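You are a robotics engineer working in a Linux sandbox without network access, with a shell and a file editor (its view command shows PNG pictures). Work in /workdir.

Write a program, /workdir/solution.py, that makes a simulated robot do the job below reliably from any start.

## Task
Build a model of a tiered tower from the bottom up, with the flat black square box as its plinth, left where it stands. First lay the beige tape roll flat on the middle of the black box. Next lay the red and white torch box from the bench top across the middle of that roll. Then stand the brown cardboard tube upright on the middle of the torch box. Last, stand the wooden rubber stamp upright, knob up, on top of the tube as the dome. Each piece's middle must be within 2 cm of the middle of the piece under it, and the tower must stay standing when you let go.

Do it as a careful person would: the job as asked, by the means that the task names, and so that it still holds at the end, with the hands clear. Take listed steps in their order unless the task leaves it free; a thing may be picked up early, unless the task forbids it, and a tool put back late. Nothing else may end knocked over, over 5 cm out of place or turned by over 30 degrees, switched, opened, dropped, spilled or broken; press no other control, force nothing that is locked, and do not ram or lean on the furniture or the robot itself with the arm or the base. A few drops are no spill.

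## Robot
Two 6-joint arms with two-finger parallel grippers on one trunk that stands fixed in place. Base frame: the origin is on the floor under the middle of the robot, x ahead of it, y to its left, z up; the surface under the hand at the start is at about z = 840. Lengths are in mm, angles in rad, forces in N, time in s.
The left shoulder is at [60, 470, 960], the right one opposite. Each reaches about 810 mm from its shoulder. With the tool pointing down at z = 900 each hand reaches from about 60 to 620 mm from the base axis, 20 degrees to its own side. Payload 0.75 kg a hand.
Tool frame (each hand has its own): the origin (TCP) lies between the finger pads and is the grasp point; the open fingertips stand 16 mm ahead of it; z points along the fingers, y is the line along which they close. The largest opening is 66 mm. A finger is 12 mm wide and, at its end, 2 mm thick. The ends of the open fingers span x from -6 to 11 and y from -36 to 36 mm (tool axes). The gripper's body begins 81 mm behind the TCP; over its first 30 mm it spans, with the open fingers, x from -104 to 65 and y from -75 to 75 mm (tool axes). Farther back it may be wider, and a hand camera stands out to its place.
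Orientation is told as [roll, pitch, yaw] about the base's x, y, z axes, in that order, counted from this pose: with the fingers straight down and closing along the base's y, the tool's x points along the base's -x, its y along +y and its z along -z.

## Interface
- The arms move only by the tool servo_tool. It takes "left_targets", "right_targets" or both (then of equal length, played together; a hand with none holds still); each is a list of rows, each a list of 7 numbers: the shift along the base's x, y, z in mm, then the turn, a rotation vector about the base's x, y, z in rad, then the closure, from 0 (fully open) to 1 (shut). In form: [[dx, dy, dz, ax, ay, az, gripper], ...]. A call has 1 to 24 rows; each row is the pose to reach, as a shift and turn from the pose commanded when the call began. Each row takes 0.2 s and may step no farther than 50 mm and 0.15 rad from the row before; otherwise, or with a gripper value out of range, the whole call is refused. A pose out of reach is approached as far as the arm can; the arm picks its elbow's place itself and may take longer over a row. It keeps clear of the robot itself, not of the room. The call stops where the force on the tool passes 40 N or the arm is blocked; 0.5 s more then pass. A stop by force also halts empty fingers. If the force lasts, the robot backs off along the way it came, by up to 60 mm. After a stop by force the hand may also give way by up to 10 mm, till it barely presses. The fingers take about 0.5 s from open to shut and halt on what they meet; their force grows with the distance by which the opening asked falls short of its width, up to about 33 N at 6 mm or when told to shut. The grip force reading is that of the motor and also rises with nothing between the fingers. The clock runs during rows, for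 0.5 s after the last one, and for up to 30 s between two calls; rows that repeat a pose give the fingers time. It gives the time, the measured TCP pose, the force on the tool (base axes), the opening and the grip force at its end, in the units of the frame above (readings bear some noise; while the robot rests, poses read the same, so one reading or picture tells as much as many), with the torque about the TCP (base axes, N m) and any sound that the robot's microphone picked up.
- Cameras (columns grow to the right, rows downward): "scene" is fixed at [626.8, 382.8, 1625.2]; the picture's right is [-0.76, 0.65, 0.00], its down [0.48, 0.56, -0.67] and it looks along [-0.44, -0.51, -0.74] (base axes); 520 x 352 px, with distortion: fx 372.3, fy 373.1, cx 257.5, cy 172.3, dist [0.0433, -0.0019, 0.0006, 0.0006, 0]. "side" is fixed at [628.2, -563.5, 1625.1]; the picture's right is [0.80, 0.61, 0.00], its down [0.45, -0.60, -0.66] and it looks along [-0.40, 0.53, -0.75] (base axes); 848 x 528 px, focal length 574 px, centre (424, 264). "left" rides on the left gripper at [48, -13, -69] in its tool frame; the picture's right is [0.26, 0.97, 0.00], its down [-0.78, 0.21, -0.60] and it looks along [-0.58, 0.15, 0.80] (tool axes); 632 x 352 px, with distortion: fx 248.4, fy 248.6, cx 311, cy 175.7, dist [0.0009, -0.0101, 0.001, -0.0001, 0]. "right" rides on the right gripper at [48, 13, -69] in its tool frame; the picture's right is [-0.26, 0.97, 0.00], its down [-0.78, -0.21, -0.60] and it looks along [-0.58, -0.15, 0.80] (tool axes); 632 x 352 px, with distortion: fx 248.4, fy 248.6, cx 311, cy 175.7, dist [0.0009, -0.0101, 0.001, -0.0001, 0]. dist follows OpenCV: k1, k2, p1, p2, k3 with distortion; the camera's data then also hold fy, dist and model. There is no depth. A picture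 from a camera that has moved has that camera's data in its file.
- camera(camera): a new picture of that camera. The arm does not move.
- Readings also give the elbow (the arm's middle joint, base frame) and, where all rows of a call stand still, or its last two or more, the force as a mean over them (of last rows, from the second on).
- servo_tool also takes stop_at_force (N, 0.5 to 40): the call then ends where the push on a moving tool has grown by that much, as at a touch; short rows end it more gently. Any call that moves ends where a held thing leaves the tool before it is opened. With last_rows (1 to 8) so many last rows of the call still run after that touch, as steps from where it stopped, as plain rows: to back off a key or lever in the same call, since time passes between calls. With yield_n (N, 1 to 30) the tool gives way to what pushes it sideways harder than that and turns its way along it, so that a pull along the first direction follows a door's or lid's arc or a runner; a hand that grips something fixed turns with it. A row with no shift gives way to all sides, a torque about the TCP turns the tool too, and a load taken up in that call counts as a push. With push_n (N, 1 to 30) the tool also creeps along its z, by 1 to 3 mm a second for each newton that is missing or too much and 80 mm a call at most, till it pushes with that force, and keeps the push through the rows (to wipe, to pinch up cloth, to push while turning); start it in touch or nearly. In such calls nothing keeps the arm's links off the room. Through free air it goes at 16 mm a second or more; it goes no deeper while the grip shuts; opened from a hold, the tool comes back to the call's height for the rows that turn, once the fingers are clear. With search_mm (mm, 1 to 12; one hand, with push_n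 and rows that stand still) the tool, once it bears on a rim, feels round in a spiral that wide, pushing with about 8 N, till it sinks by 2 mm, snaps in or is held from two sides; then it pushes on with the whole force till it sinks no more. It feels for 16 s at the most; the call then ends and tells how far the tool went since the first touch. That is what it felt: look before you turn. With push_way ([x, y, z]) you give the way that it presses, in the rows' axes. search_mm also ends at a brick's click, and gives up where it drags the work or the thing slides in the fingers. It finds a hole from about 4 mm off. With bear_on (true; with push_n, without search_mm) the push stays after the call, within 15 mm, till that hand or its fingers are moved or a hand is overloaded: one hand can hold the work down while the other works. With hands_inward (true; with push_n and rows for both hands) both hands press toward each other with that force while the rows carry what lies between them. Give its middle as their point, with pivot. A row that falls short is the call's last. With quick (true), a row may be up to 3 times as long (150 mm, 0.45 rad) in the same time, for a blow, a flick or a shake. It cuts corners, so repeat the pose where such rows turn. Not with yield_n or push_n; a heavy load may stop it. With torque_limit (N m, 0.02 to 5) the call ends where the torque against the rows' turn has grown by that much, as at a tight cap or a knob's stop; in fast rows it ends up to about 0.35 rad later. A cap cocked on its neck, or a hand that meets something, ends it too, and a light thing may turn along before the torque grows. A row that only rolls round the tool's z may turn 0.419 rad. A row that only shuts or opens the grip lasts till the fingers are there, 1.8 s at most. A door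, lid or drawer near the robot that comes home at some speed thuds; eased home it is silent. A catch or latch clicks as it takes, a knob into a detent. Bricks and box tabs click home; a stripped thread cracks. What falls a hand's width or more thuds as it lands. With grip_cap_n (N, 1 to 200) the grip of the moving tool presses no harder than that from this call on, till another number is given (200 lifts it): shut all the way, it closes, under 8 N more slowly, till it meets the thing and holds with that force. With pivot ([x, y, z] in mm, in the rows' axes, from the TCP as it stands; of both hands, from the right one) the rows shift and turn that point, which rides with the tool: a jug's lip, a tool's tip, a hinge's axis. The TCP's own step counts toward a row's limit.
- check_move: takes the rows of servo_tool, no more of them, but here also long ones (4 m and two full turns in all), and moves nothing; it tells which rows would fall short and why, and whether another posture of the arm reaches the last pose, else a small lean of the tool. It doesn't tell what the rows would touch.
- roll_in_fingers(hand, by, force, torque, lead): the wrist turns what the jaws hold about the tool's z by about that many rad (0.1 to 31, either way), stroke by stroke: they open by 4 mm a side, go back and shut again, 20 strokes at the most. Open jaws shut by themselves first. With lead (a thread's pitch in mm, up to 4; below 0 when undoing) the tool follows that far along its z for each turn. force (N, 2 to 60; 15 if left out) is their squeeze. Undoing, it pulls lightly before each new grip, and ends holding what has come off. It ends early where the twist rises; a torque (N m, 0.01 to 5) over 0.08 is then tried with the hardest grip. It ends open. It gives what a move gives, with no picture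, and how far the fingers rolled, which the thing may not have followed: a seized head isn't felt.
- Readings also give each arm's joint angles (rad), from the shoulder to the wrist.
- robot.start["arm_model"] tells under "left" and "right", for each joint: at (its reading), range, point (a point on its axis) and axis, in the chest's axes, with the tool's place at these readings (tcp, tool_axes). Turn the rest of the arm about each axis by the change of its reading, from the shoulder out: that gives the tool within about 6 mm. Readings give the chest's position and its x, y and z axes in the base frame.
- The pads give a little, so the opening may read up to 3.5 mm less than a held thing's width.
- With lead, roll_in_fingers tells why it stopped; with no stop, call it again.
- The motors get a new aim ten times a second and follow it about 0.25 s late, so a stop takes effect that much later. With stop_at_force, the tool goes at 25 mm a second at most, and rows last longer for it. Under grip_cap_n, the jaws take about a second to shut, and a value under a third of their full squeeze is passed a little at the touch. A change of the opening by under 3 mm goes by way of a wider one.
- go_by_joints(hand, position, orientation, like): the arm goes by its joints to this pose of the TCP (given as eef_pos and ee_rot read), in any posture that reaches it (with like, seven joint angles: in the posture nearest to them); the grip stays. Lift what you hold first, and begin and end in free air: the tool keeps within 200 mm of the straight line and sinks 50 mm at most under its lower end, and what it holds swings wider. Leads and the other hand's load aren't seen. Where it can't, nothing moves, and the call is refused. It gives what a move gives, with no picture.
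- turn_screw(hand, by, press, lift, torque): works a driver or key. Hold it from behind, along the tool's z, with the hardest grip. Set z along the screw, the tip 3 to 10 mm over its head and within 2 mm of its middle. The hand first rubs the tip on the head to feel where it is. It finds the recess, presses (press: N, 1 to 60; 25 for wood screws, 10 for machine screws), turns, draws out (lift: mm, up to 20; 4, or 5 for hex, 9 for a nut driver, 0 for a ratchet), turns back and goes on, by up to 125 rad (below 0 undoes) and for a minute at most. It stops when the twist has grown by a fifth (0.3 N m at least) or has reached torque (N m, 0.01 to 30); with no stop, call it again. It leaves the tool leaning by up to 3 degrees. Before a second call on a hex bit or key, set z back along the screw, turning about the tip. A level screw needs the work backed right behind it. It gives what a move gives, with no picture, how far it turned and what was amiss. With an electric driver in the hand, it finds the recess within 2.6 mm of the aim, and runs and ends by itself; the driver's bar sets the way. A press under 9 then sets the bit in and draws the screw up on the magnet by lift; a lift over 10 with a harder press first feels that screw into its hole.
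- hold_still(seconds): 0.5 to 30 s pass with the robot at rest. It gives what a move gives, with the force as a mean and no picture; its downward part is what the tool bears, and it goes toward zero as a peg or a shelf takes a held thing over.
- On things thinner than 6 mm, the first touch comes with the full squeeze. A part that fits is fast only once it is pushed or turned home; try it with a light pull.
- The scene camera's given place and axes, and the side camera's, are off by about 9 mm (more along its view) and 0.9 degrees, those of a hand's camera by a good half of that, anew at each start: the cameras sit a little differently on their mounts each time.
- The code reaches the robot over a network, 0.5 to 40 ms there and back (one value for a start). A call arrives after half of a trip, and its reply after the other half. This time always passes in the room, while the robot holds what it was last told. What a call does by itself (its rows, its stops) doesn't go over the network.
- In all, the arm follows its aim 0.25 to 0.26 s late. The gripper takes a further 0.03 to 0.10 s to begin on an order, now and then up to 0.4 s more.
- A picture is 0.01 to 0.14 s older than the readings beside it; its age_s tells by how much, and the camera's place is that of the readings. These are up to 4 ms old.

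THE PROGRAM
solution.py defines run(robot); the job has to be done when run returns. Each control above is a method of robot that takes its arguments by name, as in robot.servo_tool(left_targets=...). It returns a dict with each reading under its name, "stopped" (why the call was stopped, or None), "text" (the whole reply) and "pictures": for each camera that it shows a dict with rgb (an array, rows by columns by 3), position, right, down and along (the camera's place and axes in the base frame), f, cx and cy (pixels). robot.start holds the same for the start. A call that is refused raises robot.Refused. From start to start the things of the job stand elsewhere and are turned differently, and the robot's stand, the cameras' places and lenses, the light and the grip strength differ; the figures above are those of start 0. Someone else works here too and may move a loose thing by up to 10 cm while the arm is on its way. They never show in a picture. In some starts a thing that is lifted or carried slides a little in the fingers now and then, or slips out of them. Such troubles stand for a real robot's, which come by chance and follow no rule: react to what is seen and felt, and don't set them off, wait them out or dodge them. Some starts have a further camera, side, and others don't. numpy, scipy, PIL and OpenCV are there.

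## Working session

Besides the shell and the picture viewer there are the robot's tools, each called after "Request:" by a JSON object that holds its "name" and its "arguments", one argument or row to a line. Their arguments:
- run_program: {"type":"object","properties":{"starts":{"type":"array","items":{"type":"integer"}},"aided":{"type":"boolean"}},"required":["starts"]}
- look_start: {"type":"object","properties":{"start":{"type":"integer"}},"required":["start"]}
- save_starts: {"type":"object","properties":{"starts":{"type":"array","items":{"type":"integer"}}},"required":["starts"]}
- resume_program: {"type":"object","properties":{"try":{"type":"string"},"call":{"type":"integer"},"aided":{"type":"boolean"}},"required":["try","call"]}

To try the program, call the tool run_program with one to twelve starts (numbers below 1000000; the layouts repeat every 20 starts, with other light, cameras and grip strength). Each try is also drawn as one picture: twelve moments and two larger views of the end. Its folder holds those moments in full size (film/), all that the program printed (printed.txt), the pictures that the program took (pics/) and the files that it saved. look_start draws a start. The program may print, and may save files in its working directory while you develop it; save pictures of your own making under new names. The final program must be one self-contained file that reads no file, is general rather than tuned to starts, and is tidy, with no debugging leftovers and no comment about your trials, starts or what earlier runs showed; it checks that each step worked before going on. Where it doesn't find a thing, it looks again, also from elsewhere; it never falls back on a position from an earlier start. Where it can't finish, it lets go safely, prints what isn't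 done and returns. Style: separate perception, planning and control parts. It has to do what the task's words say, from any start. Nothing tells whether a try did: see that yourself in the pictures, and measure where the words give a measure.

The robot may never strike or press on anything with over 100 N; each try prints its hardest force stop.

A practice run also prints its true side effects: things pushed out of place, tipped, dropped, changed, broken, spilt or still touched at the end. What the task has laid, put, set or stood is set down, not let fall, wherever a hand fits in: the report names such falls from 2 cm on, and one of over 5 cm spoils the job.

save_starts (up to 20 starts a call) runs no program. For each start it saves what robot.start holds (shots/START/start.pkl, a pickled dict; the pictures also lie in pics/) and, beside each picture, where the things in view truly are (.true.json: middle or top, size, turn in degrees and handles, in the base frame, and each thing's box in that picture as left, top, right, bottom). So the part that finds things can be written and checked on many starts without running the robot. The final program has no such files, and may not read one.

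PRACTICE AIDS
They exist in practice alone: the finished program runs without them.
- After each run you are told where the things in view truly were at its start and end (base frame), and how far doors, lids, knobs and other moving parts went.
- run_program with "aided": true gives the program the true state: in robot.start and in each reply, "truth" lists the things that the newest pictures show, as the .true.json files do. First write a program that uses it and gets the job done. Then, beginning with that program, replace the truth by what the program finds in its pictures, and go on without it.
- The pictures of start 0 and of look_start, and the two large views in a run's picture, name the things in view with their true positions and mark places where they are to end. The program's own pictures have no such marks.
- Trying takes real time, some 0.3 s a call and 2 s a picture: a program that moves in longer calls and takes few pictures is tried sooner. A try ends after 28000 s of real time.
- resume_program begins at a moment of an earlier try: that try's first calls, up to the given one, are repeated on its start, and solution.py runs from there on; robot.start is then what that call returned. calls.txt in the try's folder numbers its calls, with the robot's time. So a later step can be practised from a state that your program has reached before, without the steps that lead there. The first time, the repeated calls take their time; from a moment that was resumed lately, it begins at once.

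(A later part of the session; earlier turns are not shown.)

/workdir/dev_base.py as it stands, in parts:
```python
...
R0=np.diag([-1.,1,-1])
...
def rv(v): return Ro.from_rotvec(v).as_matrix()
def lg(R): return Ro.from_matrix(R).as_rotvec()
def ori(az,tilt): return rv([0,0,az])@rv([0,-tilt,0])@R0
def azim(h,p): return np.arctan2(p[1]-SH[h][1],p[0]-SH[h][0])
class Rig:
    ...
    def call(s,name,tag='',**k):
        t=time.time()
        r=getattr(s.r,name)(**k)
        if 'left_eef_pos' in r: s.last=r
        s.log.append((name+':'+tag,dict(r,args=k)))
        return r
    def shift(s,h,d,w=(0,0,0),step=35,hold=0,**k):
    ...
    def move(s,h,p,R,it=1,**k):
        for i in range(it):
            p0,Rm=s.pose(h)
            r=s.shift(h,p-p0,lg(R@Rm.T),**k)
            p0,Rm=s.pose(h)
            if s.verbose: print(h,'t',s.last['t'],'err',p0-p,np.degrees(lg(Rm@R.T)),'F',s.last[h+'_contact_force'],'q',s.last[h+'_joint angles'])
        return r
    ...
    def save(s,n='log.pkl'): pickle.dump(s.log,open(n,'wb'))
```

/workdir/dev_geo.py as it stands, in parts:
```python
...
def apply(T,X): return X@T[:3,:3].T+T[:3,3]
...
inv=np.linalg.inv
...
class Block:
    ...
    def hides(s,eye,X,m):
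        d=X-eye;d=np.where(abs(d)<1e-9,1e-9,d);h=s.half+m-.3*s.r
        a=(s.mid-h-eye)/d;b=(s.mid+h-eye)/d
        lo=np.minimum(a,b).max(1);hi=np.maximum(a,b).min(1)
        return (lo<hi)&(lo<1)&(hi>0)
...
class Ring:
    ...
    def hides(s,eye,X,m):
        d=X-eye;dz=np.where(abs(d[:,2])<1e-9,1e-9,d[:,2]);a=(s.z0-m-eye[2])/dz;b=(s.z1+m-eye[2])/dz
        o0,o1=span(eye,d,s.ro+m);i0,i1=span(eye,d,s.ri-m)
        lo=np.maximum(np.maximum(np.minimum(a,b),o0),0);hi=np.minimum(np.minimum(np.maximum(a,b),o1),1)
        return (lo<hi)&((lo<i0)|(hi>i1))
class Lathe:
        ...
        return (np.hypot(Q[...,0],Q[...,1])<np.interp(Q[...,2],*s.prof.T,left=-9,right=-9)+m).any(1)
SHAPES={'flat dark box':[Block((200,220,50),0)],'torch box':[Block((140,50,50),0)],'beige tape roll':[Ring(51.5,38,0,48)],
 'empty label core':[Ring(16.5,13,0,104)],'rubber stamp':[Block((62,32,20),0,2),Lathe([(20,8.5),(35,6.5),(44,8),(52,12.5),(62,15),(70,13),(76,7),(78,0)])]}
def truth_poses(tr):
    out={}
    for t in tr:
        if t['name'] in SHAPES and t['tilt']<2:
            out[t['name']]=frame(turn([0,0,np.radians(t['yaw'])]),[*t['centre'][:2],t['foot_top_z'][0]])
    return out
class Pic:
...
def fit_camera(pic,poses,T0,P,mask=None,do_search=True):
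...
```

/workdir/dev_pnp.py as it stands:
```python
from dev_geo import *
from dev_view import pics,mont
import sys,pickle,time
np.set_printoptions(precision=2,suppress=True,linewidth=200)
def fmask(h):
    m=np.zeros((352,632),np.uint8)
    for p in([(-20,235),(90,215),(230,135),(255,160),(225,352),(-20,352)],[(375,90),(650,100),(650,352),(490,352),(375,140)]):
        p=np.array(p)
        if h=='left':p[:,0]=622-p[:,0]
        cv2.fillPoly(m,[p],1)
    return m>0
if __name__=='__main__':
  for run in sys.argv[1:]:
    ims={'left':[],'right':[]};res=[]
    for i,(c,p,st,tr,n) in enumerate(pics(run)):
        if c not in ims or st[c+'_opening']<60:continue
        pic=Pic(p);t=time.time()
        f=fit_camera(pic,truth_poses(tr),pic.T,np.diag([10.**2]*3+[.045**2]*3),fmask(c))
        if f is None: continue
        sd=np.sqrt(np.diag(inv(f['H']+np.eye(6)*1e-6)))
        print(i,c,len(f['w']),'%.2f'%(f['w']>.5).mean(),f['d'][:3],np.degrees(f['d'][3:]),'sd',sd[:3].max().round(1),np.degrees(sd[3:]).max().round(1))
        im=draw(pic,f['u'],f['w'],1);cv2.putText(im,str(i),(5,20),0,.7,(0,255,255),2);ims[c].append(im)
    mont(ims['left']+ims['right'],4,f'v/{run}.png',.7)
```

```bash
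cd /workdir; cat > /tmp/z.py <<'E'
import sys,glob; sys.path.insert(0,'/workdir')
from dev_base import *
L=pickle.load(open(sorted(glob.glob('runs/*_start8'))[-1]+'/log.pkl','rb'))
np.set_printoptions(precision=1,suppress=True,linewidth=200,sign=' ')
cmd=np.array(L[0][1]['left_eef_pos']);prev=cmd.copy();pq=np.array(L[0][1]['left_joint angles'])
for i,(n,r) in enumerate(L[1:]):
    p=np.array(r['left_eef_pos']);q=np.array(r['left_joint angles'])
    d=np.array(r['args']['left_targets'][-1][:3]) if 'left_targets' in r['args'] else np.zeros(3)
    cmd=cmd+d
    if i<28 or 52<i<66 or i>74: print(i,d,p-prev,'lag',p-cmd,'z',p[2],'F',r['left_contact_force'],((q-pq)*1000).round().astype(int)[[0,1,3,4,5,6]],(r['stopped'] or '')[:150])
    prev=p;pq=q
E
python3 /tmp/z.py | sed 's/  */ /g'
```

```text
0 [ 0. 0. 0.] [-0.4 -0.2 -0.1] lag [-0.4 -0.2 -0.1] z 1103.6 F [-0.9, 0.3, -0.2] [ 0 2 0 3 0 0] 
1 [ 114.5 -161.5 -38.6] [ 111.6 -159.4 -36.2] lag [-3.3 1.9 2.3] z 1067.4 F [-5.0, 3.6, 2.7] [ 24 158 93 13 -1056 -890] 
2 [ 2.9 -2.1 -2.4] [ 3.6 -1.8 -3.8] lag [-2.6 2.2 0.9] z 1063.6 F [-3.4, 4.9, 2.3] [ -1 11 0 -13 -21 7] 
3 [ 0. 0. -2.5] [ 1.2 -0.8 -0.1] lag [-1.4 1.4 3.3] z 1063.5 F [1.0, 1.5, 5.8] [ 1 2 0 -1 -7 2] 
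4 [ 0. 0. -2.5] [ 0. 0. -2.5] lag [-1.4 1.4 3.3] z 1061.0 F [1.7, -2.0, 6.0] [ 0 1 8 0 -9 0] 
5 [ 0. 0. -2.5] [ 0.2 -0.1 -1.2] lag [-1.2 1.3 4.6] z 1059.8 F [0.9, -2.1, 6.2] [ 0 0 4 0 -7 0] 
6 [ 0. 0. -2.5] [-0.4 0.4 -3.2] lag [-1.6 1.7 3.9] z 1056.6 F [1.7, -1.2, 6.2] [ 0 0 10 0 -8 0] 
7 [ 0. 0. -2.5] [ 0.2 -0.5 -1.4] lag [-1.4 1.2 5. ] z 1055.2 F [1.0, -1.1, 6.9] [ 0 2 4 0 -7 0] 
8 [ 0. 0. -2.5] [ 0.1 0. -2.6] lag [-1.3 1.2 4.9] z 1052.6 F [1.0, -1.0, 6.7] [ 0 2 5 0 -7 0] 
9 [-0. -0. 2.5] [-0.3 0.3 -2.2] lag [-1.6 1.5 0.2] z 1050.4 F [-7.4, 9.3, -3.0] [ 0 0 5 0 -2 0] 
10 [-0. -0. 2.5] [-0.7 0.8 -0.3] lag [-2.3 2.3 -2.6] z 1050.1 F [-10.5, 13.3, -5.7] [ 0 0 -1 0 7 0] 
11 [-0. -0. 2.5] [ 0.1 -0.3 1.6] lag [-2.2 2. -3.5] z 1051.7 F [-9.9, 13.5, -6.3] [ 0 0 -7 0 9 0] 
12 [-0. -0. 2.5] [ 0.2 0.2 1.9] lag [-2. 2.2 -4.1] z 1053.6 F [-10.0, 12.6, -6.6] [-1 0 -7 0 7 0] 
13 [-0. -0. 2.5] [ 0.5 -0.4 3. ] lag [-1.5 1.8 -3.6] z 1056.6 F [-10.3, 12.8, -6.9] [ 0 0 -11 0 10 0] 
14 [-0. -0. 2.5] [-0.1 0.2 0.2] lag [-1.6 2. -5.9] z 1056.8 F [-9.6, 12.6, -6.3] [ 0 0 -2 0 4 0] 
15 [-0. -0. 2.5] [-0.4 0. 1.8] lag [-2. 2. -6.6] z 1058.6 F [-8.4, 11.8, -7.4] [ 0 0 -6 0 8 2] 
16 [-0. -0. 2.5] [ 0.6 -0.5 4. ] lag [-1.4 1.5 -5.1] z 1062.6 F [-9.8, 12.2, -6.1] [ 0 0 -13 0 11 0] 
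17 [-0. -0. 2.5] [ 0.1 0.2 1.3] lag [-1.3 1.7 -6.3] z 1063.9 F [-9.3, 11.8, -6.6] [ 0 2 -5 0 7 0] 
18 [-0. -0. 2.5] [-0.2 -0.2 2.2] lag [-1.5 1.5 -6.6] z 1066.1 F [-9.5, 11.1, -6.9] [ 0 0 -7 0 7 0] 
19 [-0. -0. 2.5] [ 0.3 -0.1 2.9] lag [-1.2 1.4 -6.2] z 1069.0 F [-9.2, 11.2, -6.4] [ 0 0 -10 0 12 0] 
20 [-0. -0. 2.5] [ 0.1 0.1 2. ] lag [-1.1 1.5 -6.7] z 1071.0 F [-9.5, 11.7, -7.6] [ 0 0 -7 0 5 0] 
21 [ 0. 0. -2.5] [ 0.1 -0.1 0.1] lag [-1. 1.4 -4.1] z 1071.1 F [-2.1, 3.4, 1.5] [ 0 0 0 0 0 0] 
22 [ 0. 0. -2.5] [ 0.4 -0.8 -0.2] lag [-0.6 0.6 -1.8] z 1070.9 F [4.1, -5.9, 5.6] [ 0 0 1 0 -7 0] 
23 [ 0. 0. -2.5] [ 0. 0. -1.7] lag [-0.6 0.6 -1. ] z 1069.2 F [3.8, -5.2, 6.1] [ 0 0 7 0 -10 0] 
24 [ 0. 0. -2.5] [ 0.2 -0.1 -1.6] lag [-0.4 0.5 -0.1] z 1067.6 F [4.0, -4.5, 5.5] [ 0 0 7 0 -7 0] 
25 [ 0. 0. -2.5] [-0.1 0.1 -2.4] lag [-0.5 0.6 0. ] z 1065.2 F [3.6, -5.1, 6.3] [ 0 0 7 0 -7 0] 
26 [ 0. 0. -2.5] [-0.1 0. -2.3] lag [-0.6 0.6 0.2] z 1062.9 F [3.0, -3.8, 6.6] [ 0 0 7 0 -9 0] 
27 [ 1.5 -2. 0. ] [ 0. 0. -0.3] lag [-2.1 2.6 -0.1] z 1062.6 F [-7.1, 8.6, -0.1] [ 0 0 0 0 0 0] 
53 [ 2. 1.5 0. ] [ 2.5 1.9 -0.1] lag [-3.1 1.1 -1.3] z 1061.4 F [-8.5, 9.3, -2.5] [ -7 1 -2 7 0 -10] 
54 [ 2. 1.5 0. ] [ 2.1 1.5 0.2] lag [-3. 1. -1.1] z 1061.6 F [-12.2, 11.9, -4.9] [-5 0 0 6 0 -7] 
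55 [ 2. 1.5 0. ] [ 1.7 1.5 0.1] lag [-3.2 1. -1. ] z 1061.7 F [-13.1, 13.6, -5.7] [-5 0 -1 7 2 -9] 
56 [ 2. 1.5 0. ] [ 2. 1.1 0.1] lag [-3.2 0.5 -0.9] z 1061.8 F [-10.9, 11.8, -5.0] [-5 0 0 7 0 -9] 
57 [-2. -1.5 -0. ] [ 0.3 0.2 0.1] lag [-0.9 2.3 -0.8] z 1061.9 F [-7.2, 11.3, -4.2] [ 0 0 0 -2 0 0] 
58 [-2. -1.5 -0. ] [-0.9 -0.7 -0.1] lag [ 0.1 3.1 -0.9] z 1061.8 F [-4.6, 8.7, -2.8] [ 3 0 -2 -5 0 7] 
59 [-2. -1.5 -0. ] [-2.3 -1.9 0.1] lag [-0.2 2.8 -0.8] z 1061.9 F [-8.8, 12.6, -4.4] [ 5 2 0 -9 0 13] 
60 [-2. -1.5 -0. ] [-1.5 -1.6 -0.1] lag [ 0.3 2.7 -0.9] z 1061.8 F [-3.4, 6.7, -1.6] [ 6 0 0 -5 0 5] 
61 [-2. -1.5 -0. ] [-2.2 -1.5 -0.1] lag [ 0. 2.8 -1. ] z 1061.7 F [-7.3, 10.2, -3.0] [ 5 0 0 -6 0 10] 
62 [-2. -1.5 -0. ] [-2.1 -1.5 0. ] lag [-0.1 2.8 -1. ] z 1061.7 F [-4.5, 7.5, 0.2] [ 7 0 0 -7 0 9] 
63 [-2. -1.5 -0. ] [-1.8 -1.6 0. ] lag [ 0.1 2.7 -1. ] z 1061.7 F [-4.2, 7.0, -0.5] [ 3 0 0 -5 0 7] 
64 [-2. -1.5 -0. ] [-1.4 -1.3 -0.2] lag [ 0.6 3. -1.2] z 1061.5 F [-3.8, 6.9, -1.0] [ 6 0 0 -7 0 9] 
65 [-2. -1.5 -0. ] [-2.4 -1.6 0. ] lag [ 0.2 2.9 -1.2] z 1061.5 F [1.0, 0.2, 4.1] [ 7 0 0 -7 0 8] 
75 [ 0. 0. 0.] [ 0.4 0.2 -0.3] lag [-2.5 0.1 -2.3] z 1060.4 F [-4.8, 3.7, -0.4] [-2 0 0 0 0 0] 
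76 [ 0 0 0] [-0.7 0.2 -0.4] lag [-3.2 0.3 -2.7] z 1060.0 F [-5.6, 6.5, -2.4] [ 0 2 -2 7 2 -4] 
77 [ -0.1 1.6 -115. ] [ 1.2 2.3 -107.1] lag [-1.9 1. 5.2] z 952.9 F [-1.3, 0.3, 3.7] [ -3 146 47 0 -7 -7] 
78 [-1.3 -0.7 -7.9] [-1. 1.1 -8.5] lag [-1.6 2.8 4.6] z 944.4 F [-0.8, 0.5, 4.5] [ 0 11 7 0 -6 -1] 
79 [ 0. 0. -60.] [ 0. 1.4 -2.5] lag [-1.6 4.2 62.1] z 941.9 F [-8.0, 10.9, -5.5] [ 0 3 -3 -5 16 3] stopped in row 2 (left hand): the force on the tool changed by as much as was asked; the commanded pose now lies on the row's line, as far along as th
80 [ 0. 0. 0.] [-1. 0.8 1.3] lag [-2.6 5. 63.4] z 943.2 F [-7.1, 10.4, -3.9] [ 0 0 -9 0 18 0] 
81 [ 0. 0. -60.] [ 0.2 -0.4 0.3] lag [ -2.4 4.6 123.7] z 943.5 F [-7.2, 8.9, -2.7] [ 0 0 0 2 -2 0] stopped in row 3 (left hand): the force on the tool changed by as much as was asked; the commanded pose now lies on the row's line, as far along as th
82 [ 0. 0. 0.] [ 0.2 -0.4 0.3] lag [ -2.2 4.2 124. ] z 943.8 F [-2.0, 3.5, 0.1] [ 0 0 -2 0 0 0] 
83 [ 0.3 -3.2 1.2] [ 1.4 -2.1 1.8] lag [ -1.1 5.3 124.6] z 945.6 F [-3.6, 5.1, -0.3] [ 0 0 0 0 -16 2] 
84 [-1.1 -1.1 -0.6] [ 0.2 -2.4 1.4] lag [ 0.2 4. 126.6] z 947.0 F [5.2, -4.2, 2.6] [ 1 0 0 1 -12 0] 
85 [ 0. 0. -60.] [ -0.6 -1.2 -41. ] lag [ -0.4 2.8 145.6] z 906.0 F [-4.4, 6.7, -1.7] [ 4 46 70 -1 -126 5] stopped in row 12 (left hand): the force on the tool changed by as much as was asked; the commanded pose now lies on the row's line, as far along as t
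86 [ 0. 0. 0.] [-0.3 0.4 0. ] lag [ -0.7 3.2 145.6] z 906.0 F [-0.7, 1.6, -1.4] [ 0 0 0 0 5 2] 
87 [ 0. 0. -60.] [ 0.3 -0.6 0. ] lag [ -0.4 2.6 205.6] z 906.0 F [-0.8, 1.2, -1.2] [ 0 0 2 1 -8 -2] stopped in row 3 (left hand): the force on the tool changed by as much as was asked; the commanded pose now lies on the row's line, as far along as th
88 [ 0. 0. 0.] [-0.5 0.7 0. ] lag [ -0.9 3.3 205.6] z 906.0 F [-1.4, 4.1, -2.5] [ 2 0 -2 -10 8 7] 
89 [-0.2 2. 39. ] [-3.4 2.1 19.6] lag [ -4.1 3.4 186.2] z 925.6 F [0.6, -1.9, -8.8] [ 0 -16 -65 10 131 -2] 
90 [ 3.2 -0.1 19.4] [ 2.4 0.1 18.6] lag [ -4.9 3.6 185.4] z 944.2 F [1.5, -2.4, -7.6] [ -4 -28 -1 -1 0 -3] 
91 [ 0. 0. -60.] [ 0.2 -0.5 0.4] lag [ -4.7 3.1 245.8] z 944.6 F [-5.3, 6.2, -2.6] [ 0 -2 3 5 -7 -2] stopped in row 3 (left hand): the force on the tool changed by as much as was asked; the commanded pose now lies on the row's line, as far along as th
92 [ 0. 0. 0.] [ 0.1 0. 0.2] lag [ -4.6 3.1 246. ] z 944.8 F [-4.7, 5.2, -2.2] [ 0 0 -2 0 0 0] 
93 [ 0. 0. -60.] [ 1.1 -0.1 -39. ] lag [ -3.5 3. 267. ] z 905.8 F [-3.1, 4.8, -2.6] [ 0 42 72 -7 -127 0] stopped in row 12 (left hand): the force on the tool changed by as much as was asked; the commanded pose now lies on the row's line, as far along as t
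94 [ 0. 0. 0.] [-0.7 0.4 0.2] lag [ -4.2 3.4 267.2] z 906.0 F [-3.9, 4.7, -1.7] [ 0 0 -4 2 9 0] 
95 [ 0.1 0. 39. ] [-1.6 0.3 18.3] lag [ -5.9 3.7 246.5] z 924.3 F [0.8, -1.9, -9.2] [ 0 -9 -68 10 122 -14] 
96 [ 1.7 -0.3 20.7] [ 2.6 -0.1 20.9] lag [ -5. 3.9 246.7] z 945.2 F [0.3, -3.4, -7.3] [ -2 -29 -7 -14 3 14] 
97 [ -0.9 -0.2 -25.2] [ 1. -1.8 -6.3] lag [ -3.1 2.3 265.6] z 938.9 F [8.5, -9.8, 2.6] [ 0 -2 35 2 -64 0] 
98 [ -1.9 1.6 -18.9] [-1. 2.3 -6.4] lag [ -2.2 3. 278.1] z 932.5 F [1.9, -1.9, 4.4] [ 0 0 23 -5 -23 2] 
99 [ 0. 0. -2.5] [ 0. -0.5 -1.7] lag [ -2.2 2.5 278.9] z 930.8 F [2.0, -1.6, 6.4] [ 2 2 2 0 -3 0] 
100 [ 0. 0. -2.5] [ 0. 0.1 -2.5] lag [ -2.2 2.6 278.9] z 928.3 F [2.1, -1.3, 7.2] [ 0 3 3 0 -7 0] 
101 [ 0. 0. -2.5] [-0.5 0.5 -2.3] lag [ -2.7 3.1 279.1] z 926.0 F [2.4, -1.3, 5.1] [ 0 0 9 0 -9 0] 
102 [ 0. 0. -2.5] [ 0.1 -0.1 -2.6] lag [ -2.6 3. 279. ] z 923.4 F [0.7, -1.7, 7.1] [ 0 4 2 0 -7 1] 
103 [ 0. 0. -2.5] [ 0.2 -0.2 -2.5] lag [ -2.4 2.8 279. ] z 920.9 F [3.5, -1.8, 6.2] [ 0 5 1 -2 -5 0] 
104 [ 0. 0. -2.5] [-0.1 0. -2.3] lag [ -2.5 2.8 279.2] z 918.6 F [1.6, -2.1, 6.0] [ 0 2 6 0 -7 0] 
105 [ 0. 0. -2.5] [ 0.2 0. -2.1] lag [ -2.3 2.8 279.6] z 916.5 F [2.1, -1.9, 7.0] [ 0 3 1 0 -6 0] 
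106 [ 0. 0. -2.5] [-0.1 -0.2 -2.3] lag [ -2.4 2.6 279.8] z 914.2 F [1.5, -2.6, 6.7] [ 0 4 4 0 -6 0] 
107 [ 0. 0. -2.5] [ 0. 0.1 -2.3] lag [ -2.4 2.7 280. ] z 911.9 F [2.6, -1.8, 5.9] [ 0 3 3 0 -6 0] 
108 [ 0. 0. -2.5] [-0.3 0. -3.3] lag [ -2.7 2.7 279.2] z 908.6 F [1.5, -2.1, 5.5] [ 0 4 4 0 -7 0] 
109 [ 0. 0. -2.5] [ 0.1 -0.2 -2.6] lag [ -2.6 2.5 279.1] z 906.0 F [1.5, -2.0, 7.4] [ 0 3 3 0 -8 0] 
110 [ 0. 0. -2.5] [ 0.4 -0.4 -0.4] lag [ -2.2 2.1 281.2] z 905.6 F [4.5, -4.2, 8.9] [ 0 0 4 0 -9 0] 
111 [ 0. 0. -2.5] [ 0.1 -0.1 -0.1] lag [ -2.1 2. 283.6] z 905.5 F [1.9, -1.5, 11.9] [ 0 0 0 0 -5 0] 
112 [ 0. 0. -2.5] [ 0.5 -0.9 0.2] lag [ -1.6 1.1 286.3] z 905.7 F [0.6, 0.4, 10.4] [ 0 2 2 0 -6 0] 
113 [-1.5 1.2 39.3] [-5.7 5.4 7. ] lag [ -5.8 5.3 254. ] z 912.7 F [-2.3, 2.5, -7.5] [ 0 0 -61 12 149 -3] 
114 [ 4.2 -4.2 32.3] [ 5.5 -5. 25.6] lag [ -4.5 4.5 247.3] z 938.3 F [1.2, -2.2, -7.8] [ 0 -16 -55 -10 43 3] 
```

```bash
cd /workdir
cat > dev_kin.py <<'E'
JI=[0,1,3,4,5,6]
class Kin:
    def __init__(s,m):
        s.ax=np.array(m['axis'])[JI];s.ax/=np.linalg.norm(s.ax,axis=1)[:,None];s.pt=np.array(m['point'])[JI]+[0,0,960];s.at=np.array(m['at'])[JI]
        u,_,v=np.linalg.svd(np.array(m['tool_axes']).T);s.R=u@v;s.p=np.array(m['tcp'])+[0,0,960]
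    def fk(s,q):
        R=np.eye(3);t=np.zeros(3);A=[];P=[]
        for a,p,d in zip(s.ax,s.pt,q-s.at):
            A.append(R@a);P.append(R@p+t);r=rv(a*d);t=t+R@(p-r@p);R=R@r
        p=R@s.p+t;A=np.array(A)
        return p,R@s.R,np.r_[np.cross(A,p-P).T,A.T]
    def ik(s,p,R,q):
        q=np.array(q)
        for i in range(40):
            a,B,J=s.fk(q);e=np.r_[p-a,lg(R@B.T)];d=np.linalg.solve(J,e);q=q+d*min(1,.2/abs(d).max())
            if abs(d).max()<1e-6:break
        return q
E
cat dev_base.py dev_kin.py > solution.py; cat >> solution.py <<'E'
def run(robot):
    g=Rig(robot);rng=np.random.default_rng(0)
    T={t['name']:np.array(t['centre']) for t in robot.start['truth']}
    box=T['flat dark box']
    g.move('right',np.array([260,-400,1150.]),ori(.3,0))
    for z,t,back in((130,.5,20),(260,.9,0),(170,.3,150)):
        p=box+[0,0,z];a=azim('left',p);p[:2]-=back*np.array([np.cos(a),np.sin(a)])
        g.move('left',p,ori(a,t))
        for d in(8,8,8,8,-8,-8,-8,-8,-8,-8): g.shift('left',[0,0,d])
        g.call('hold_still',seconds=2)
        for d in(12,12,-12,-12,-12): g.shift('left',[d*np.cos(a),d*np.sin(a),0],rv([0,0,a])@[d/300,0,0])
    g.save()
E
```

```text
(no output)
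```

Request:
{"name": "run_program", "arguments": {
  "starts": [8,15,10],
  "aided": true
}}

```text
start 8: the program ran to its end; ended at 48 s after 52 calls; force stops 0; side effects: none; picture: runs/005_start8/film.png
truly, at the start (base frame, mm): beige tape roll middle [380.0, 223.0, 864.0], turned 179.0 degrees; flat dark box middle [430.0, 0.0, 865.0], turned -90.0 degrees; torch box middle [318.0, -243.0, 865.0], turned -90.0 degrees; empty label core middle [492.0, 192.0, 892.0], turned 13.0 degrees; rubber stamp middle [502.0, -207.0, 879.0], turned -90.0 degrees; small carton left flap middle [645.0, -293.0, 990.0], turned to 108.0 degrees (shut 0.0, open 110.0); small carton front flap middle [577.0, -385.0, 995.0], turned to 104.0 degrees (shut 0.0, open 110.0)
truly, at the end (base frame, mm): beige tape roll middle [380.0, 223.0, 864.0], turned 179.0 degrees; flat dark box middle [430.0, 0.0, 865.0], turned -90.0 degrees; torch box middle [318.0, -243.0, 865.0], turned -90.0 degrees; empty label core middle [492.0, 192.0, 892.0], turned 13.0 degrees; rubber stamp middle [502.0, -207.0, 879.0], turned -90.0 degrees; small carton front flap middle [577.0, -385.0, 995.0], turned to 104.0 degrees (shut 0.0, open 110.0); small carton right flap middle [645.0, -472.0, 991.0], turned to 98.0 degrees (shut 0.0, open 110.0); small carton left flap middle [645.0, -293.0, 990.0], turned to 108.0 degrees (shut 0.0, open 110.0)
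truly, parts that move: small carton left flap turns from 0 (shut) to 110 (open) degrees: 108 at the start, 108 to 108 on the way, 108 at the end; small carton front flap turns from 0 (shut) to 110 (open) degrees: 104 at the start, 104 to 104 on the way, 104 at the end; small carton right flap turns from 0 (shut) to 110 (open) degrees: 98 at the start, 98 to 98 on the way, 98 at the end

start 15: the program ran to its end; ended at 49 s after 52 calls; force stops 0; side effects: none; picture: runs/005_start15/film.png
truly, at the start (base frame, mm): beige tape roll middle [358.0, 183.0, 864.0], turned 78.0 degrees; flat dark box middle [430.0, 0.0, 865.0], turned -90.0 degrees; torch box middle [376.0, -239.0, 865.0], turned -90.0 degrees; empty label core middle [459.0, 211.0, 892.0], turned -137.0 degrees; rubber stamp middle [511.0, -186.0, 879.0], turned -90.0 degrees; small carton front flap middle [577.0, -385.0, 995.0], turned to 104.0 degrees (shut 0.0, open 110.0); small carton left flap middle [645.0, -293.0, 990.0], turned to 108.0 degrees (shut 0.0, open 110.0)
truly, at the end (base frame, mm): beige tape roll middle [358.0, 183.0, 864.0], turned 78.0 degrees; flat dark box middle [430.0, 0.0, 865.0], turned -90.0 degrees; torch box middle [376.0, -239.0, 865.0], turned -90.0 degrees; empty label core middle [459.0, 211.0, 892.0], turned -137.0 degrees; rubber stamp middle [511.0, -186.0, 879.0], turned -90.0 degrees; small carton front flap middle [577.0, -385.0, 995.0], turned to 104.0 degrees (shut 0.0, open 110.0); small carton right flap middle [645.0, -472.0, 991.0], turned to 98.0 degrees (shut 0.0, open 110.0); small carton left flap middle [645.0, -293.0, 990.0], turned to 108.0 degrees (shut 0.0, open 110.0)
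truly, parts that move: small carton front flap turns from 0 (shut) to 110 (open) degrees: 104 at the start, 104 to 104 on the way, 104 at the end; small carton left flap turns from 0 (shut) to 110 (open) degrees: 108 at the start, 108 to 108 on the way, 108 at the end; small carton right flap turns from 0 (shut) to 110 (open) degrees: 98 at the start, 98 to 98 on the way, 98 at the end

start 10: the program ran to its end; ended at 48 s after 52 calls; force stops 0; side effects: none; picture: runs/005_start10/film.png
truly, at the start (base frame, mm): beige tape roll middle [363.0, 236.0, 864.0], turned 69.0 degrees; flat dark box middle [430.0, 0.0, 865.0], turned -90.0 degrees; torch box middle [351.0, -304.0, 865.0], turned -90.0 degrees; empty label core middle [504.0, 197.0, 892.0], turned -75.0 degrees; rubber stamp middle [464.0, -151.0, 879.0], turned -90.0 degrees; small carton front flap middle [577.0, -385.0, 995.0], turned to 104.0 degrees (shut 0.0, open 110.0); small carton left flap middle [645.0, -293.0, 990.0], turned to 108.0 degrees (shut 0.0, open 110.0)
truly, at the end (base frame, mm): beige tape roll middle [363.0, 236.0, 864.0], turned 69.0 degrees; flat dark box middle [430.0, 0.0, 865.0], turned -90.0 degrees; torch box middle [351.0, -304.0, 865.0], turned -90.0 degrees; empty label core middle [504.0, 197.0, 892.0], turned -75.0 degrees; rubber stamp middle [464.0, -151.0, 879.0], turned -90.0 degrees; small carton front flap middle [577.0, -385.0, 995.0], turned to 104.0 degrees (shut 0.0, open 110.0); small carton right flap middle [645.0, -472.0, 991.0], turned to 98.0 degrees (shut 0.0, open 110.0); small carton left flap middle [645.0, -293.0, 990.0], turned to 108.0 degrees (shut 0.0, open 110.0)
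truly, parts that move: small carton front flap turns from 0 (shut) to 110 (open) degrees: 104 at the start, 104 to 104 on the way, 104 at the end; small carton left flap turns from 0 (shut) to 110 (open) degrees: 108 at the start, 108 to 108 on the way, 108 at the end; small carton right flap turns from 0 (shut) to 110 (open) degrees: 98 at the start, 98 to 98 on the way, 98 at the end
```

```bash
cd /workdir; cat > /tmp/z.py <<'E'
import sys,glob; sys.path.insert(0,'/workdir')
exec(open('dev_base.py').read()+open('dev_kin.py').read())
for run in sorted(glob.glob('runs/005_*'))[:2]:
  L=pickle.load(open(run+'/log.pkl','rb'));K=Kin(L[0][1]['arm_model']['left'])
  def pose(r): return np.array(r['left_eef_pos']),Ro.from_euler('xyz',r['left_ee_rot']).as_matrix()@R0
  p,R=pose(L[0][1]);pq=np.array(L[0][1]['left_joint angles'])[JI];X=[];Y=[]
  for i,(n,r) in enumerate(L[1:]):
    if 'left_targets' in r['args']:
        d=np.array(r['args']['left_targets'][-1]);p=p+d[:3];R=rv(d[3:6])@R
    qr=np.array(r['left_joint angles'])[JI];q=K.ik(*pose(r),qr);qc=K.ik(p,R,q)
    J=K.fk(q)[2];tau=J.T@np.r_[np.array(r['left_contact_force'])/1000,r['left_wrist_torque']]
    X.append(qc-q);Y.append(tau)
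    if run.endswith('10') or i<18:print(i,'dq',((q-pq)*1000).round().astype(int),'lag',((qc-q)*1000).round().astype(int),'tau',tau.round(2),'ikerr',int(abs(q-qr).max()*1000))
    pq=q
  X=np.array(X);Y=np.array(Y)
  print([np.polyfit(Y[:,j],X[:,j]*1000,1).round(1) for j in range(6)],[np.corrcoef(Y[:,j],X[:,j])[0,1].round(2) for j in range(6)])
E
python3 /tmp/z.py | sed 's/  */ /g'
```

```text
0 dq [ 0 -1 0 1 1 1] lag [ 0 2 -2 0 0 0] tau [0.21 0.05 0.93 0.03 0.73 0. ] ikerr 2
1 dq [ -144 240 154 24 -892 -1060] lag [ 6 13 -17 -25 -11 19] tau [ 0.44 -0.08 2.49 0.03 2.1 -0.03] ikerr 2
2 dq [ 0 0 -6 -2 6 0] lag [ 7 9 -33 -23 8 19] tau [-0.34 2.76 6.34 -0.07 3.76 0.03] ikerr 2
3 dq [ 1 0 -25 -3 26 3] lag [ 5 7 -31 -20 8 16] tau [0.11 3.02 6.29 0.08 3.7 0.03] ikerr 2
4 dq [ 0 0 -26 0 26 0] lag [ 6 5 -29 -19 7 15] tau [-0.56 3.32 6.69 -0.19 3.94 -0.04] ikerr 1
5 dq [ -1 0 -29 1 28 -2] lag [ 6 4 -25 -21 5 18] tau [0.53 3.13 6.67 0.15 4.09 0.02] ikerr 1
6 dq [ 0 0 7 0 -18 -1] lag [ 6 5 -6 -21 -3 18] tau [-0.11 -2.87 -4.12 -0. -2.03 0. ] ikerr 1
7 dq [ 0 0 20 4 -20 -1] lag [ 7 7 -1 -25 -9 19] tau [ 0.44 -3.89 -4.49 0.06 -1.92 -0.04] ikerr 1
8 dq [ 0 0 27 1 -27 -1] lag [ 7 9 -5 -26 -7 21] tau [ 0.17 -2.95 -3.72 0.02 -1.64 -0.04] ikerr 2
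9 dq [ 1 1 22 -2 -28 3] lag [ 6 11 -5 -23 -4 17] tau [ 0.2 -3.02 -3.32 0. -1.29 -0.02] ikerr 1
10 dq [ 0 4 20 1 -23 -1] lag [ 7 11 -4 -24 -5 18] tau [ 0.3 -3.68 -3.56 0.03 -1.23 -0.02] ikerr 1
11 dq [ 0 3 25 0 -28 -1] lag [ 6 13 -9 -24 -1 19] tau [ 0.54 -3.22 -3.53 0.11 -1.35 -0.01] ikerr 1
12 dq [ 0 0 3 0 -2 0] lag [ 6 13 -13 -24 1 19] tau [ 0.02 -2.84 -2.58 -0.09 -0.77 -0.05] ikerr 1
13 dq [ 9 47 -64 -45 31 20] lag [ 11 11 -23 -31 0 23] tau [-0.28 2.3 6.53 0.06 4.09 0.04] ikerr 2
14 dq [ 15 43 -68 -54 23 24] lag [ 10 16 -35 -26 11 18] tau [-0.7 2.91 7.18 0.06 4.54 -0.01] ikerr 1
15 dq [ -8 1 50 44 -17 -17] lag [ 4 -33 -5 -21 -5 16] tau [ 0.64 -1.38 -7.12 0.04 -4.92 -0.05] ikerr 1
16 dq [-16 -47 72 51 -31 -27] lag [ 6 -31 -3 -20 -4 19] tau [ 0.92 -0.85 -6.44 0.24 -4.38 -0.01] ikerr 1
17 dq [-14 -46 76 55 -32 -31] lag [ 5 -28 -9 -20 3 22] tau [ 0.08 -0.94 -6.49 0.12 -4.22 -0. ] ikerr 1
18 dq [ 12 -133 -142 -53 -136 33] lag [ 13 -31 -22 -47 -4 42] tau [-0.29 4.96 3.93 0.02 1.6 0.08] ikerr 2
19 dq [ 0 -2 -35 1 21 -1] lag [ 14 -26 -19 -47 3 42] tau [0.24 4.35 4.5 0.1 1.87 0.07] ikerr 1
20 dq [ 0 1 -33 0 29 -2] lag [ 14 -21 -20 -46 3 43] tau [-0.07 4.97 5.34 0.06 2.36 0.08] ikerr 1
21 dq [ 0 0 -34 0 30 1] lag [ 14 -15 -23 -45 3 41] tau [-0.4 4.59 5.28 -0.05 2.48 0.04] ikerr 1
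22 dq [ 0 0 -38 -1 30 1] lag [ 14 -8 -22 -43 4 39] tau [-0.62 4.07 5.85 -0.16 3.15 -0.01] ikerr 1
23 dq [ 0 0 18 0 -22 0] lag [ 13 -15 -3 -44 -5 40] tau [-0.08 -1.78 -4.92 0.05 -3.16 0.02] ikerr 1
24 dq [ 0 -1 30 -1 -27 0] lag [ 13 -21 3 -44 -8 41] tau [-0.44 -1.77 -5.54 -0.05 -3.53 0.04] ikerr 0
25 dq [ 0 0 35 2 -31 -2] lag [ 14 -25 1 -47 -6 44] tau [ 0.53 -1.02 -5.67 0.14 -3.8 0. ] ikerr 3
26 dq [ 0 -1 34 0 -29 0] lag [ 14 -28 -1 -47 -6 45] tau [ 0.67 -1.01 -6.07 0.14 -4. -0.04] ikerr 2
27 dq [ 1 1 24 -1 -27 1] lag [ 14 -32 6 -47 -7 45] tau [-0.11 -1.11 -5.88 -0.05 -3.74 -0.04] ikerr 1
28 dq [ 0 -1 35 1 -30 0] lag [ 13 -32 1 -48 -5 47] tau [-0.64 -0.96 -6.38 -0.08 -4.06 0.03] ikerr 1
29 dq [ 1 -1 1 -3 2 3] lag [ 12 -32 0 -46 -7 44] tau [-0.13 -0.23 -5.18 0.02 -3.4 0.03] ikerr 2
30 dq [ 12 6 -47 -54 13 19] lag [ 10 9 -21 -41 3 36] tau [-0.79 2.16 6.57 -0. 3.97 0.06] ikerr 2
31 dq [ 11 47 -73 -49 24 10] lag [ 10 11 -21 -37 4 32] tau [-0.58 2.79 6.94 0.08 4.22 0.03] ikerr 2
32 dq [-2 2 33 33 -2 -1] lag [ 1 -40 19 -25 -19 26] tau [ 0.57 -0.15 -5.79 -0.04 -4.06 -0.04] ikerr 1
33 dq [-11 -52 77 53 -30 -13] lag [ 2 -34 10 -29 -12 29] tau [ 0.36 -0.61 -5.83 -0.03 -3.78 -0.09] ikerr 1
34 dq [-11 -43 62 44 -19 -6] lag [ 2 -36 12 -21 -13 20] tau [ 0.56 -0.06 -5.48 0.08 -3.53 -0.07] ikerr 1
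35 dq [ -2 -197 275 -30 498 -5] lag [ 11 -13 -10 -28 7 21] tau [-0.08 -0.58 -5.73 0.13 -4.07 0.04] ikerr 1
36 dq [ 0 1 -11 0 33 0] lag [ 11 -15 -25 -28 1 21] tau [0.07 3.45 3.15 0.08 0.49 0.02] ikerr 0
37 dq [ 1 -1 -26 0 27 1] lag [ 11 -14 -25 -27 0 19] tau [0.25 3.77 3.28 0.18 0.46 0.02] ikerr 1
38 dq [ 0 -1 -31 0 29 0] lag [ 11 -13 -21 -27 -2 19] tau [0.46 3.77 3.83 0.24 0.86 0.04] ikerr 2
39 dq [ -1 0 -32 0 27 0] lag [ 11 -12 -17 -27 -3 19] tau [0.36 3.36 3.88 0.2 1.09 0.01] ikerr 1
40 dq [ -1 -2 8 1 -17 -1] lag [ 12 -11 3 -29 -12 20] tau [-0.35 -1.03 -4.77 -0.05 -2.86 -0.01] ikerr 1
41 dq [ 0 1 24 0 -26 0] lag [ 12 -13 6 -29 -13 21] tau [ 0.16 -1.26 -5.11 0.21 -2.97 0.05] ikerr 0
42 dq [ 0 0 25 0 -26 0] lag [ 12 -13 7 -29 -14 22] tau [-0.31 -1.18 -4.99 -0.03 -2.89 0.02] ikerr 1
43 dq [ 1 -1 26 -1 -27 0] lag [ 12 -11 6 -28 -13 22] tau [ 0.04 -1.22 -5. 0.15 -2.82 0.04] ikerr 0
44 dq [ -1 -1 27 1 -27 -1] lag [ 12 -8 4 -29 -13 22] tau [-0.14 -1.06 -4.46 0.06 -2.5 0.04] ikerr 1
45 dq [ 0 1 22 -1 -26 0] lag [ 13 -6 6 -29 -13 23] tau [ 0.4 -1.4 -4.39 0.24 -2.27 0.06] ikerr 1
46 dq [ 0 0 3 0 -3 0] lag [ 12 -6 3 -29 -10 23] tau [-0.05 -1.47 -4.11 0.08 -2.05 0.04] ikerr 1
47 dq [ 18 20 -34 -48 6 25] lag [ 14 14 -13 -29 -5 24] tau [-0.25 2.3 6.68 0.06 3.58 -0. ] ikerr 1
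48 dq [ 19 38 -45 -50 9 22] lag [ 13 16 -21 -27 1 24] tau [-0.83 1.97 6.11 -0. 3.42 0.02] ikerr 1
49 dq [-12 -3 29 40 -6 -16] lag [ 7 -22 3 -20 -8 17] tau [ 0.58 -0.78 -5.85 0.05 -3.64 -0.02] ikerr 1
50 dq [-20 -38 45 49 -4 -27] lag [ 7 -24 8 -20 -15 19] tau [ 0.45 -0.67 -5.75 0.12 -3.57 0.01] ikerr 1
51 dq [-20 -41 50 46 -13 -25] lag [ 6 -21 7 -17 -11 17] tau [ 0.06 -0.58 -5.73 0.02 -3.73 -0.06] ikerr 1
[array([-4.1, 9.5]), array([ 0. , -9.8]), array([ -2.3, -10.5]), array([ 15.9, -30.5]), array([ 1.6, -2.6]), array([83.1, 24.9])] [np.float64(-0.44), np.float64(0.0), np.float64(-0.89), np.float64(0.15), np.float64(0.68), np.float64(0.3)]
0 dq [0 0 0 0 0 0] lag [0 0 0 0 0 0] tau [-0.24 0.42 0.97 -0.09 0.32 0.03] ikerr 0
1 dq [ 24 303 2 17 -798 -887] lag [ 6 15 -28 -17 -5 13] tau [ 0.3 2.11 6.05 -0.01 4.08 -0.02] ikerr 0
2 dq [ 0 1 -28 1 19 -2] lag [ 6 11 -21 -18 0 15] tau [ 0.52 2.56 6.6 0.1 4.04 -0.02] ikerr 1
3 dq [ -1 1 -26 1 26 -2] lag [ 7 7 -18 -19 -1 18] tau [0.61 2.09 6.13 0.19 3.92 0.03] ikerr 2
4 dq [ 1 -1 -23 -1 25 1] lag [ 6 7 -19 -18 0 16] tau [-0.19 2.4 6.37 -0.07 4.03 0. ] ikerr 1
5 dq [ 0 1 -32 0 29 1] lag [ 6 5 -13 -18 -3 16] tau [0.08 2.57 6.71 0.06 4.34 0.01] ikerr 1
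6 dq [ 0 0 8 0 -17 -1] lag [ 6 6 5 -18 -12 16] tau [ 0.32 -3.25 -3.21 0.15 -1.13 -0. ] ikerr 1
7 dq [ 0 0 29 -1 -28 2] lag [ 6 7 1 -18 -10 15] tau [-0.48 -3.54 -3.7 -0.09 -1.42 0.01] ikerr 2
8 dq [ 0 3 17 0 -21 0] lag [ 6 6 7 -18 -14 15] tau [-0.27 -3.77 -3.31 -0.05 -1.02 0.02] ikerr 0
9 dq [ 0 1 26 -1 -27 2] lag [ 6 8 2 -17 -12 13] tau [ 0.38 -3.65 -3.55 0.12 -1.21 -0.01] ikerr 2
10 dq [ 0 2 22 0 -24 -1] lag [ 6 10 1 -17 -12 14] tau [ 0.1 -3.7 -3.59 0.02 -1.23 -0.03] ikerr 2
11 dq [ 0 3 24 0 -27 0] lag [ 6 11 -4 -18 -9 14] tau [-0.34 -2.74 -2.93 -0.08 -1.08 0.01] ikerr 1
12 dq [0 2 1 0 0 0] lag [ 6 10 -5 -18 -9 14] tau [ 0.08 -2.92 -1.94 0.01 -0.24 -0.02] ikerr 1
13 dq [ 10 37 -47 -43 13 19] lag [ 10 18 -32 -27 7 19] tau [-0.35 2.68 6.84 0.01 4.14 -0.01] ikerr 2
14 dq [ 12 50 -79 -46 32 20] lag [ 12 16 -33 -29 9 19] tau [-0.89 2.39 6.47 -0.07 4.27 -0.01] ikerr 2
15 dq [ -4 -2 54 33 -22 -8] lag [ 2 -30 -7 -13 -3 8] tau [ 0.67 -0.58 -5.89 0.06 -4.2 -0.02] ikerr 1
16 dq [-17 -44 67 61 -28 -32] lag [ 5 -31 0 -21 -5 15] tau [ 0.45 -0.21 -5.4 0.1 -3.8 0. ] ikerr 0
17 dq [-13 -46 74 52 -31 -29] lag [ 3 -27 -5 -19 0 16] tau [ 0.54 -0.97 -6. 0.24 -3.83 -0.04] ikerr 1
[array([-3.5, 6.8]), array([ -0.3, -11.2]), array([-2.1, -8.1]), array([ 22.6, -22.2]), array([ 1.3, -2.2]), array([16.9, 17.1])] [np.float64(-0.62), np.float64(-0.05), np.float64(-0.92), np.float64(0.3), np.float64(0.61), np.float64(0.05)]
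```

```bash
cd /workdir
python3 - <<'E'
import re
s=open('dev_geo.py').read()
a=s.index("SHAPES={");b=s.index("def truth_poses")
s=s[:a]+"""SHAPES={'flat dark box':[Block((199,219,49.3),0)],'torch box':[Block((140,50,50),0)],'beige tape roll':[Ring(52.5,38,0,47.5)],
 'empty label core':[Ring(16.5,13.1,0,104)],'rubber stamp':[Block((62,31.5,14),1.7,2),Lathe([(16,8.2),(28,7.1),(37,7.1),(45,9.7),(53,14.5),(61,15.8),(70,14.6),(77.5,7.3),(78,0)])]}
"""+s[b:]
open('dev_geo.py','w').write(s)
E
cat > dev_col.py <<'E'
from dev_pnp import *
import json
out=[]
for s in range(20):
    st=pickle.load(open(f'shots/{s}/start.pkl','rb'));tr={}
    for c in st['pictures']:
        for t in json.load(open(f'shots/{s}/pics/000_{c}.true.json'))['things']:tr[t['name']]=t
    po=truth_poses(tr.values())
    for c,p in st['pictures'].items():
        pic=Pic(p);hand=c in('left','right');m=fmask(c) if hand else None
        f=fit_camera(pic,po,pic.T,np.diag([10.**2]*3+[(.045 if hand else .016)**2]*3),m)
        if f is None or (f['w']>.5).mean()<.6: print(s,c,'bad');continue
        T=f['T'];v,u=np.mgrid[:pic.h,:pic.w];U=np.c_[u.ravel(),v.ravel()].astype(float)
        n=cv2.undistortPoints(U[:,None],np.array([[pic.f[0],0,pic.c[0]],[0,pic.f[1],pic.c[1]],[0,0,1]]),pic.dist)[:,0]
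        d=np.c_[n,np.ones(len(n))]@T[:3,:3].T;X=T[:3,3]+d*((839-T[2,3])/np.minimum(d[:,2],-1e-3))[:,None]
        lab=np.zeros(len(X),int);cnt=np.zeros(len(X),int);box=po['flat dark box'][:2,3]
        lab[(abs(X[:,0]-box[0]-60)<130)&(abs(X[:,1]-box[1])<280)]=9
        for k,name in enumerate(SHAPES):
            O=inv(po[name]);near=np.linalg.norm(X-po[name][:3,3],axis=1)<330;h=np.zeros(len(X),bool)
            for sh in SHAPES[name]:h[near]|=sh.hides(apply(O,T[:3,3]),apply(O,X[near]),0)
            lab[h]=k+1;cnt+=h
        lab[cnt>1]=0;lab=lab.reshape(pic.h,pic.w).astype(np.uint8)
        if hand:lab[m]=0
        k=np.ones((3,3),np.uint8);lab[cv2.erode(lab,k)!=cv2.dilate(lab,k)]=0
        out.append((s,c,T,lab))
pickle.dump(out,open('v/labels.pkl','wb'))
E
time python3 dev_col.py
cat > /tmp/z.py <<'E'
import pickle,cv2,numpy as np
out=pickle.load(open('/workdir/v/labels.pkl','rb'))
cols={9:(200,200,200),1:(255,0,0),2:(0,0,255),3:(0,180,0),4:(200,0,200),5:(0,160,255)}
ims=[np.full((700,800,3),255,np.uint8) for _ in range(2)];rng=np.random.default_rng(0)
for k in cols:
  for s,c,T,lab in out:
    rgb=cv2.GaussianBlur(pickle.load(open(f'/workdir/shots/{s}/start.pkl','rb'))['pictures'][c]['rgb'].astype(np.float32),(0,0),.8)+2
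    if (lab==9).sum()<50 or (lab==k).sum()<10:continue
    b=np.median(rgb[lab==9],0);P=rgb[lab==k];P=P[rng.choice(len(P),400 if k==9 else 80)]
    x=np.log(P[:,1]/P[:,0]/(b[1]/b[0]));y=P[:,2]/np.sqrt(P[:,0]*P[:,1]);v=np.log(P[:,1]/b[1])
    for a,bb,cc in zip(x,y,v):
        cv2.circle(ims[0],(int(400+a*500),int(690-bb*550)),1,cols[k],-1);cv2.circle(ims[1],(int(500+cc*250),int(690-bb*550)),1,cols[k],-1)
for im,x0,sx,st in((ims[0],400,500,.2),(ims[1],500,250,.5)):
    for a in np.arange(-4,4)*st: cv2.line(im,(int(x0+a*sx),0),(int(x0+a*sx),700),(0,0,0));cv2.putText(im,'%.1f'%a,(int(x0+a*sx),15),0,.5,(0,0,0))
    for a in np.arange(0,1.3,.2): cv2.line(im,(0,int(690-a*550)),(800,int(690-a*550)),(0,0,0));cv2.putText(im,'%.1f'%a,(0,int(688-a*550)),0,.5,(0,0,0))
cv2.imwrite('/workdir/v/a.png',np.hstack(ims))
E
python3 /tmp/z.py
```

```text
real	1m54.339s
user	2m2.157s
sys	0m11.416s
```

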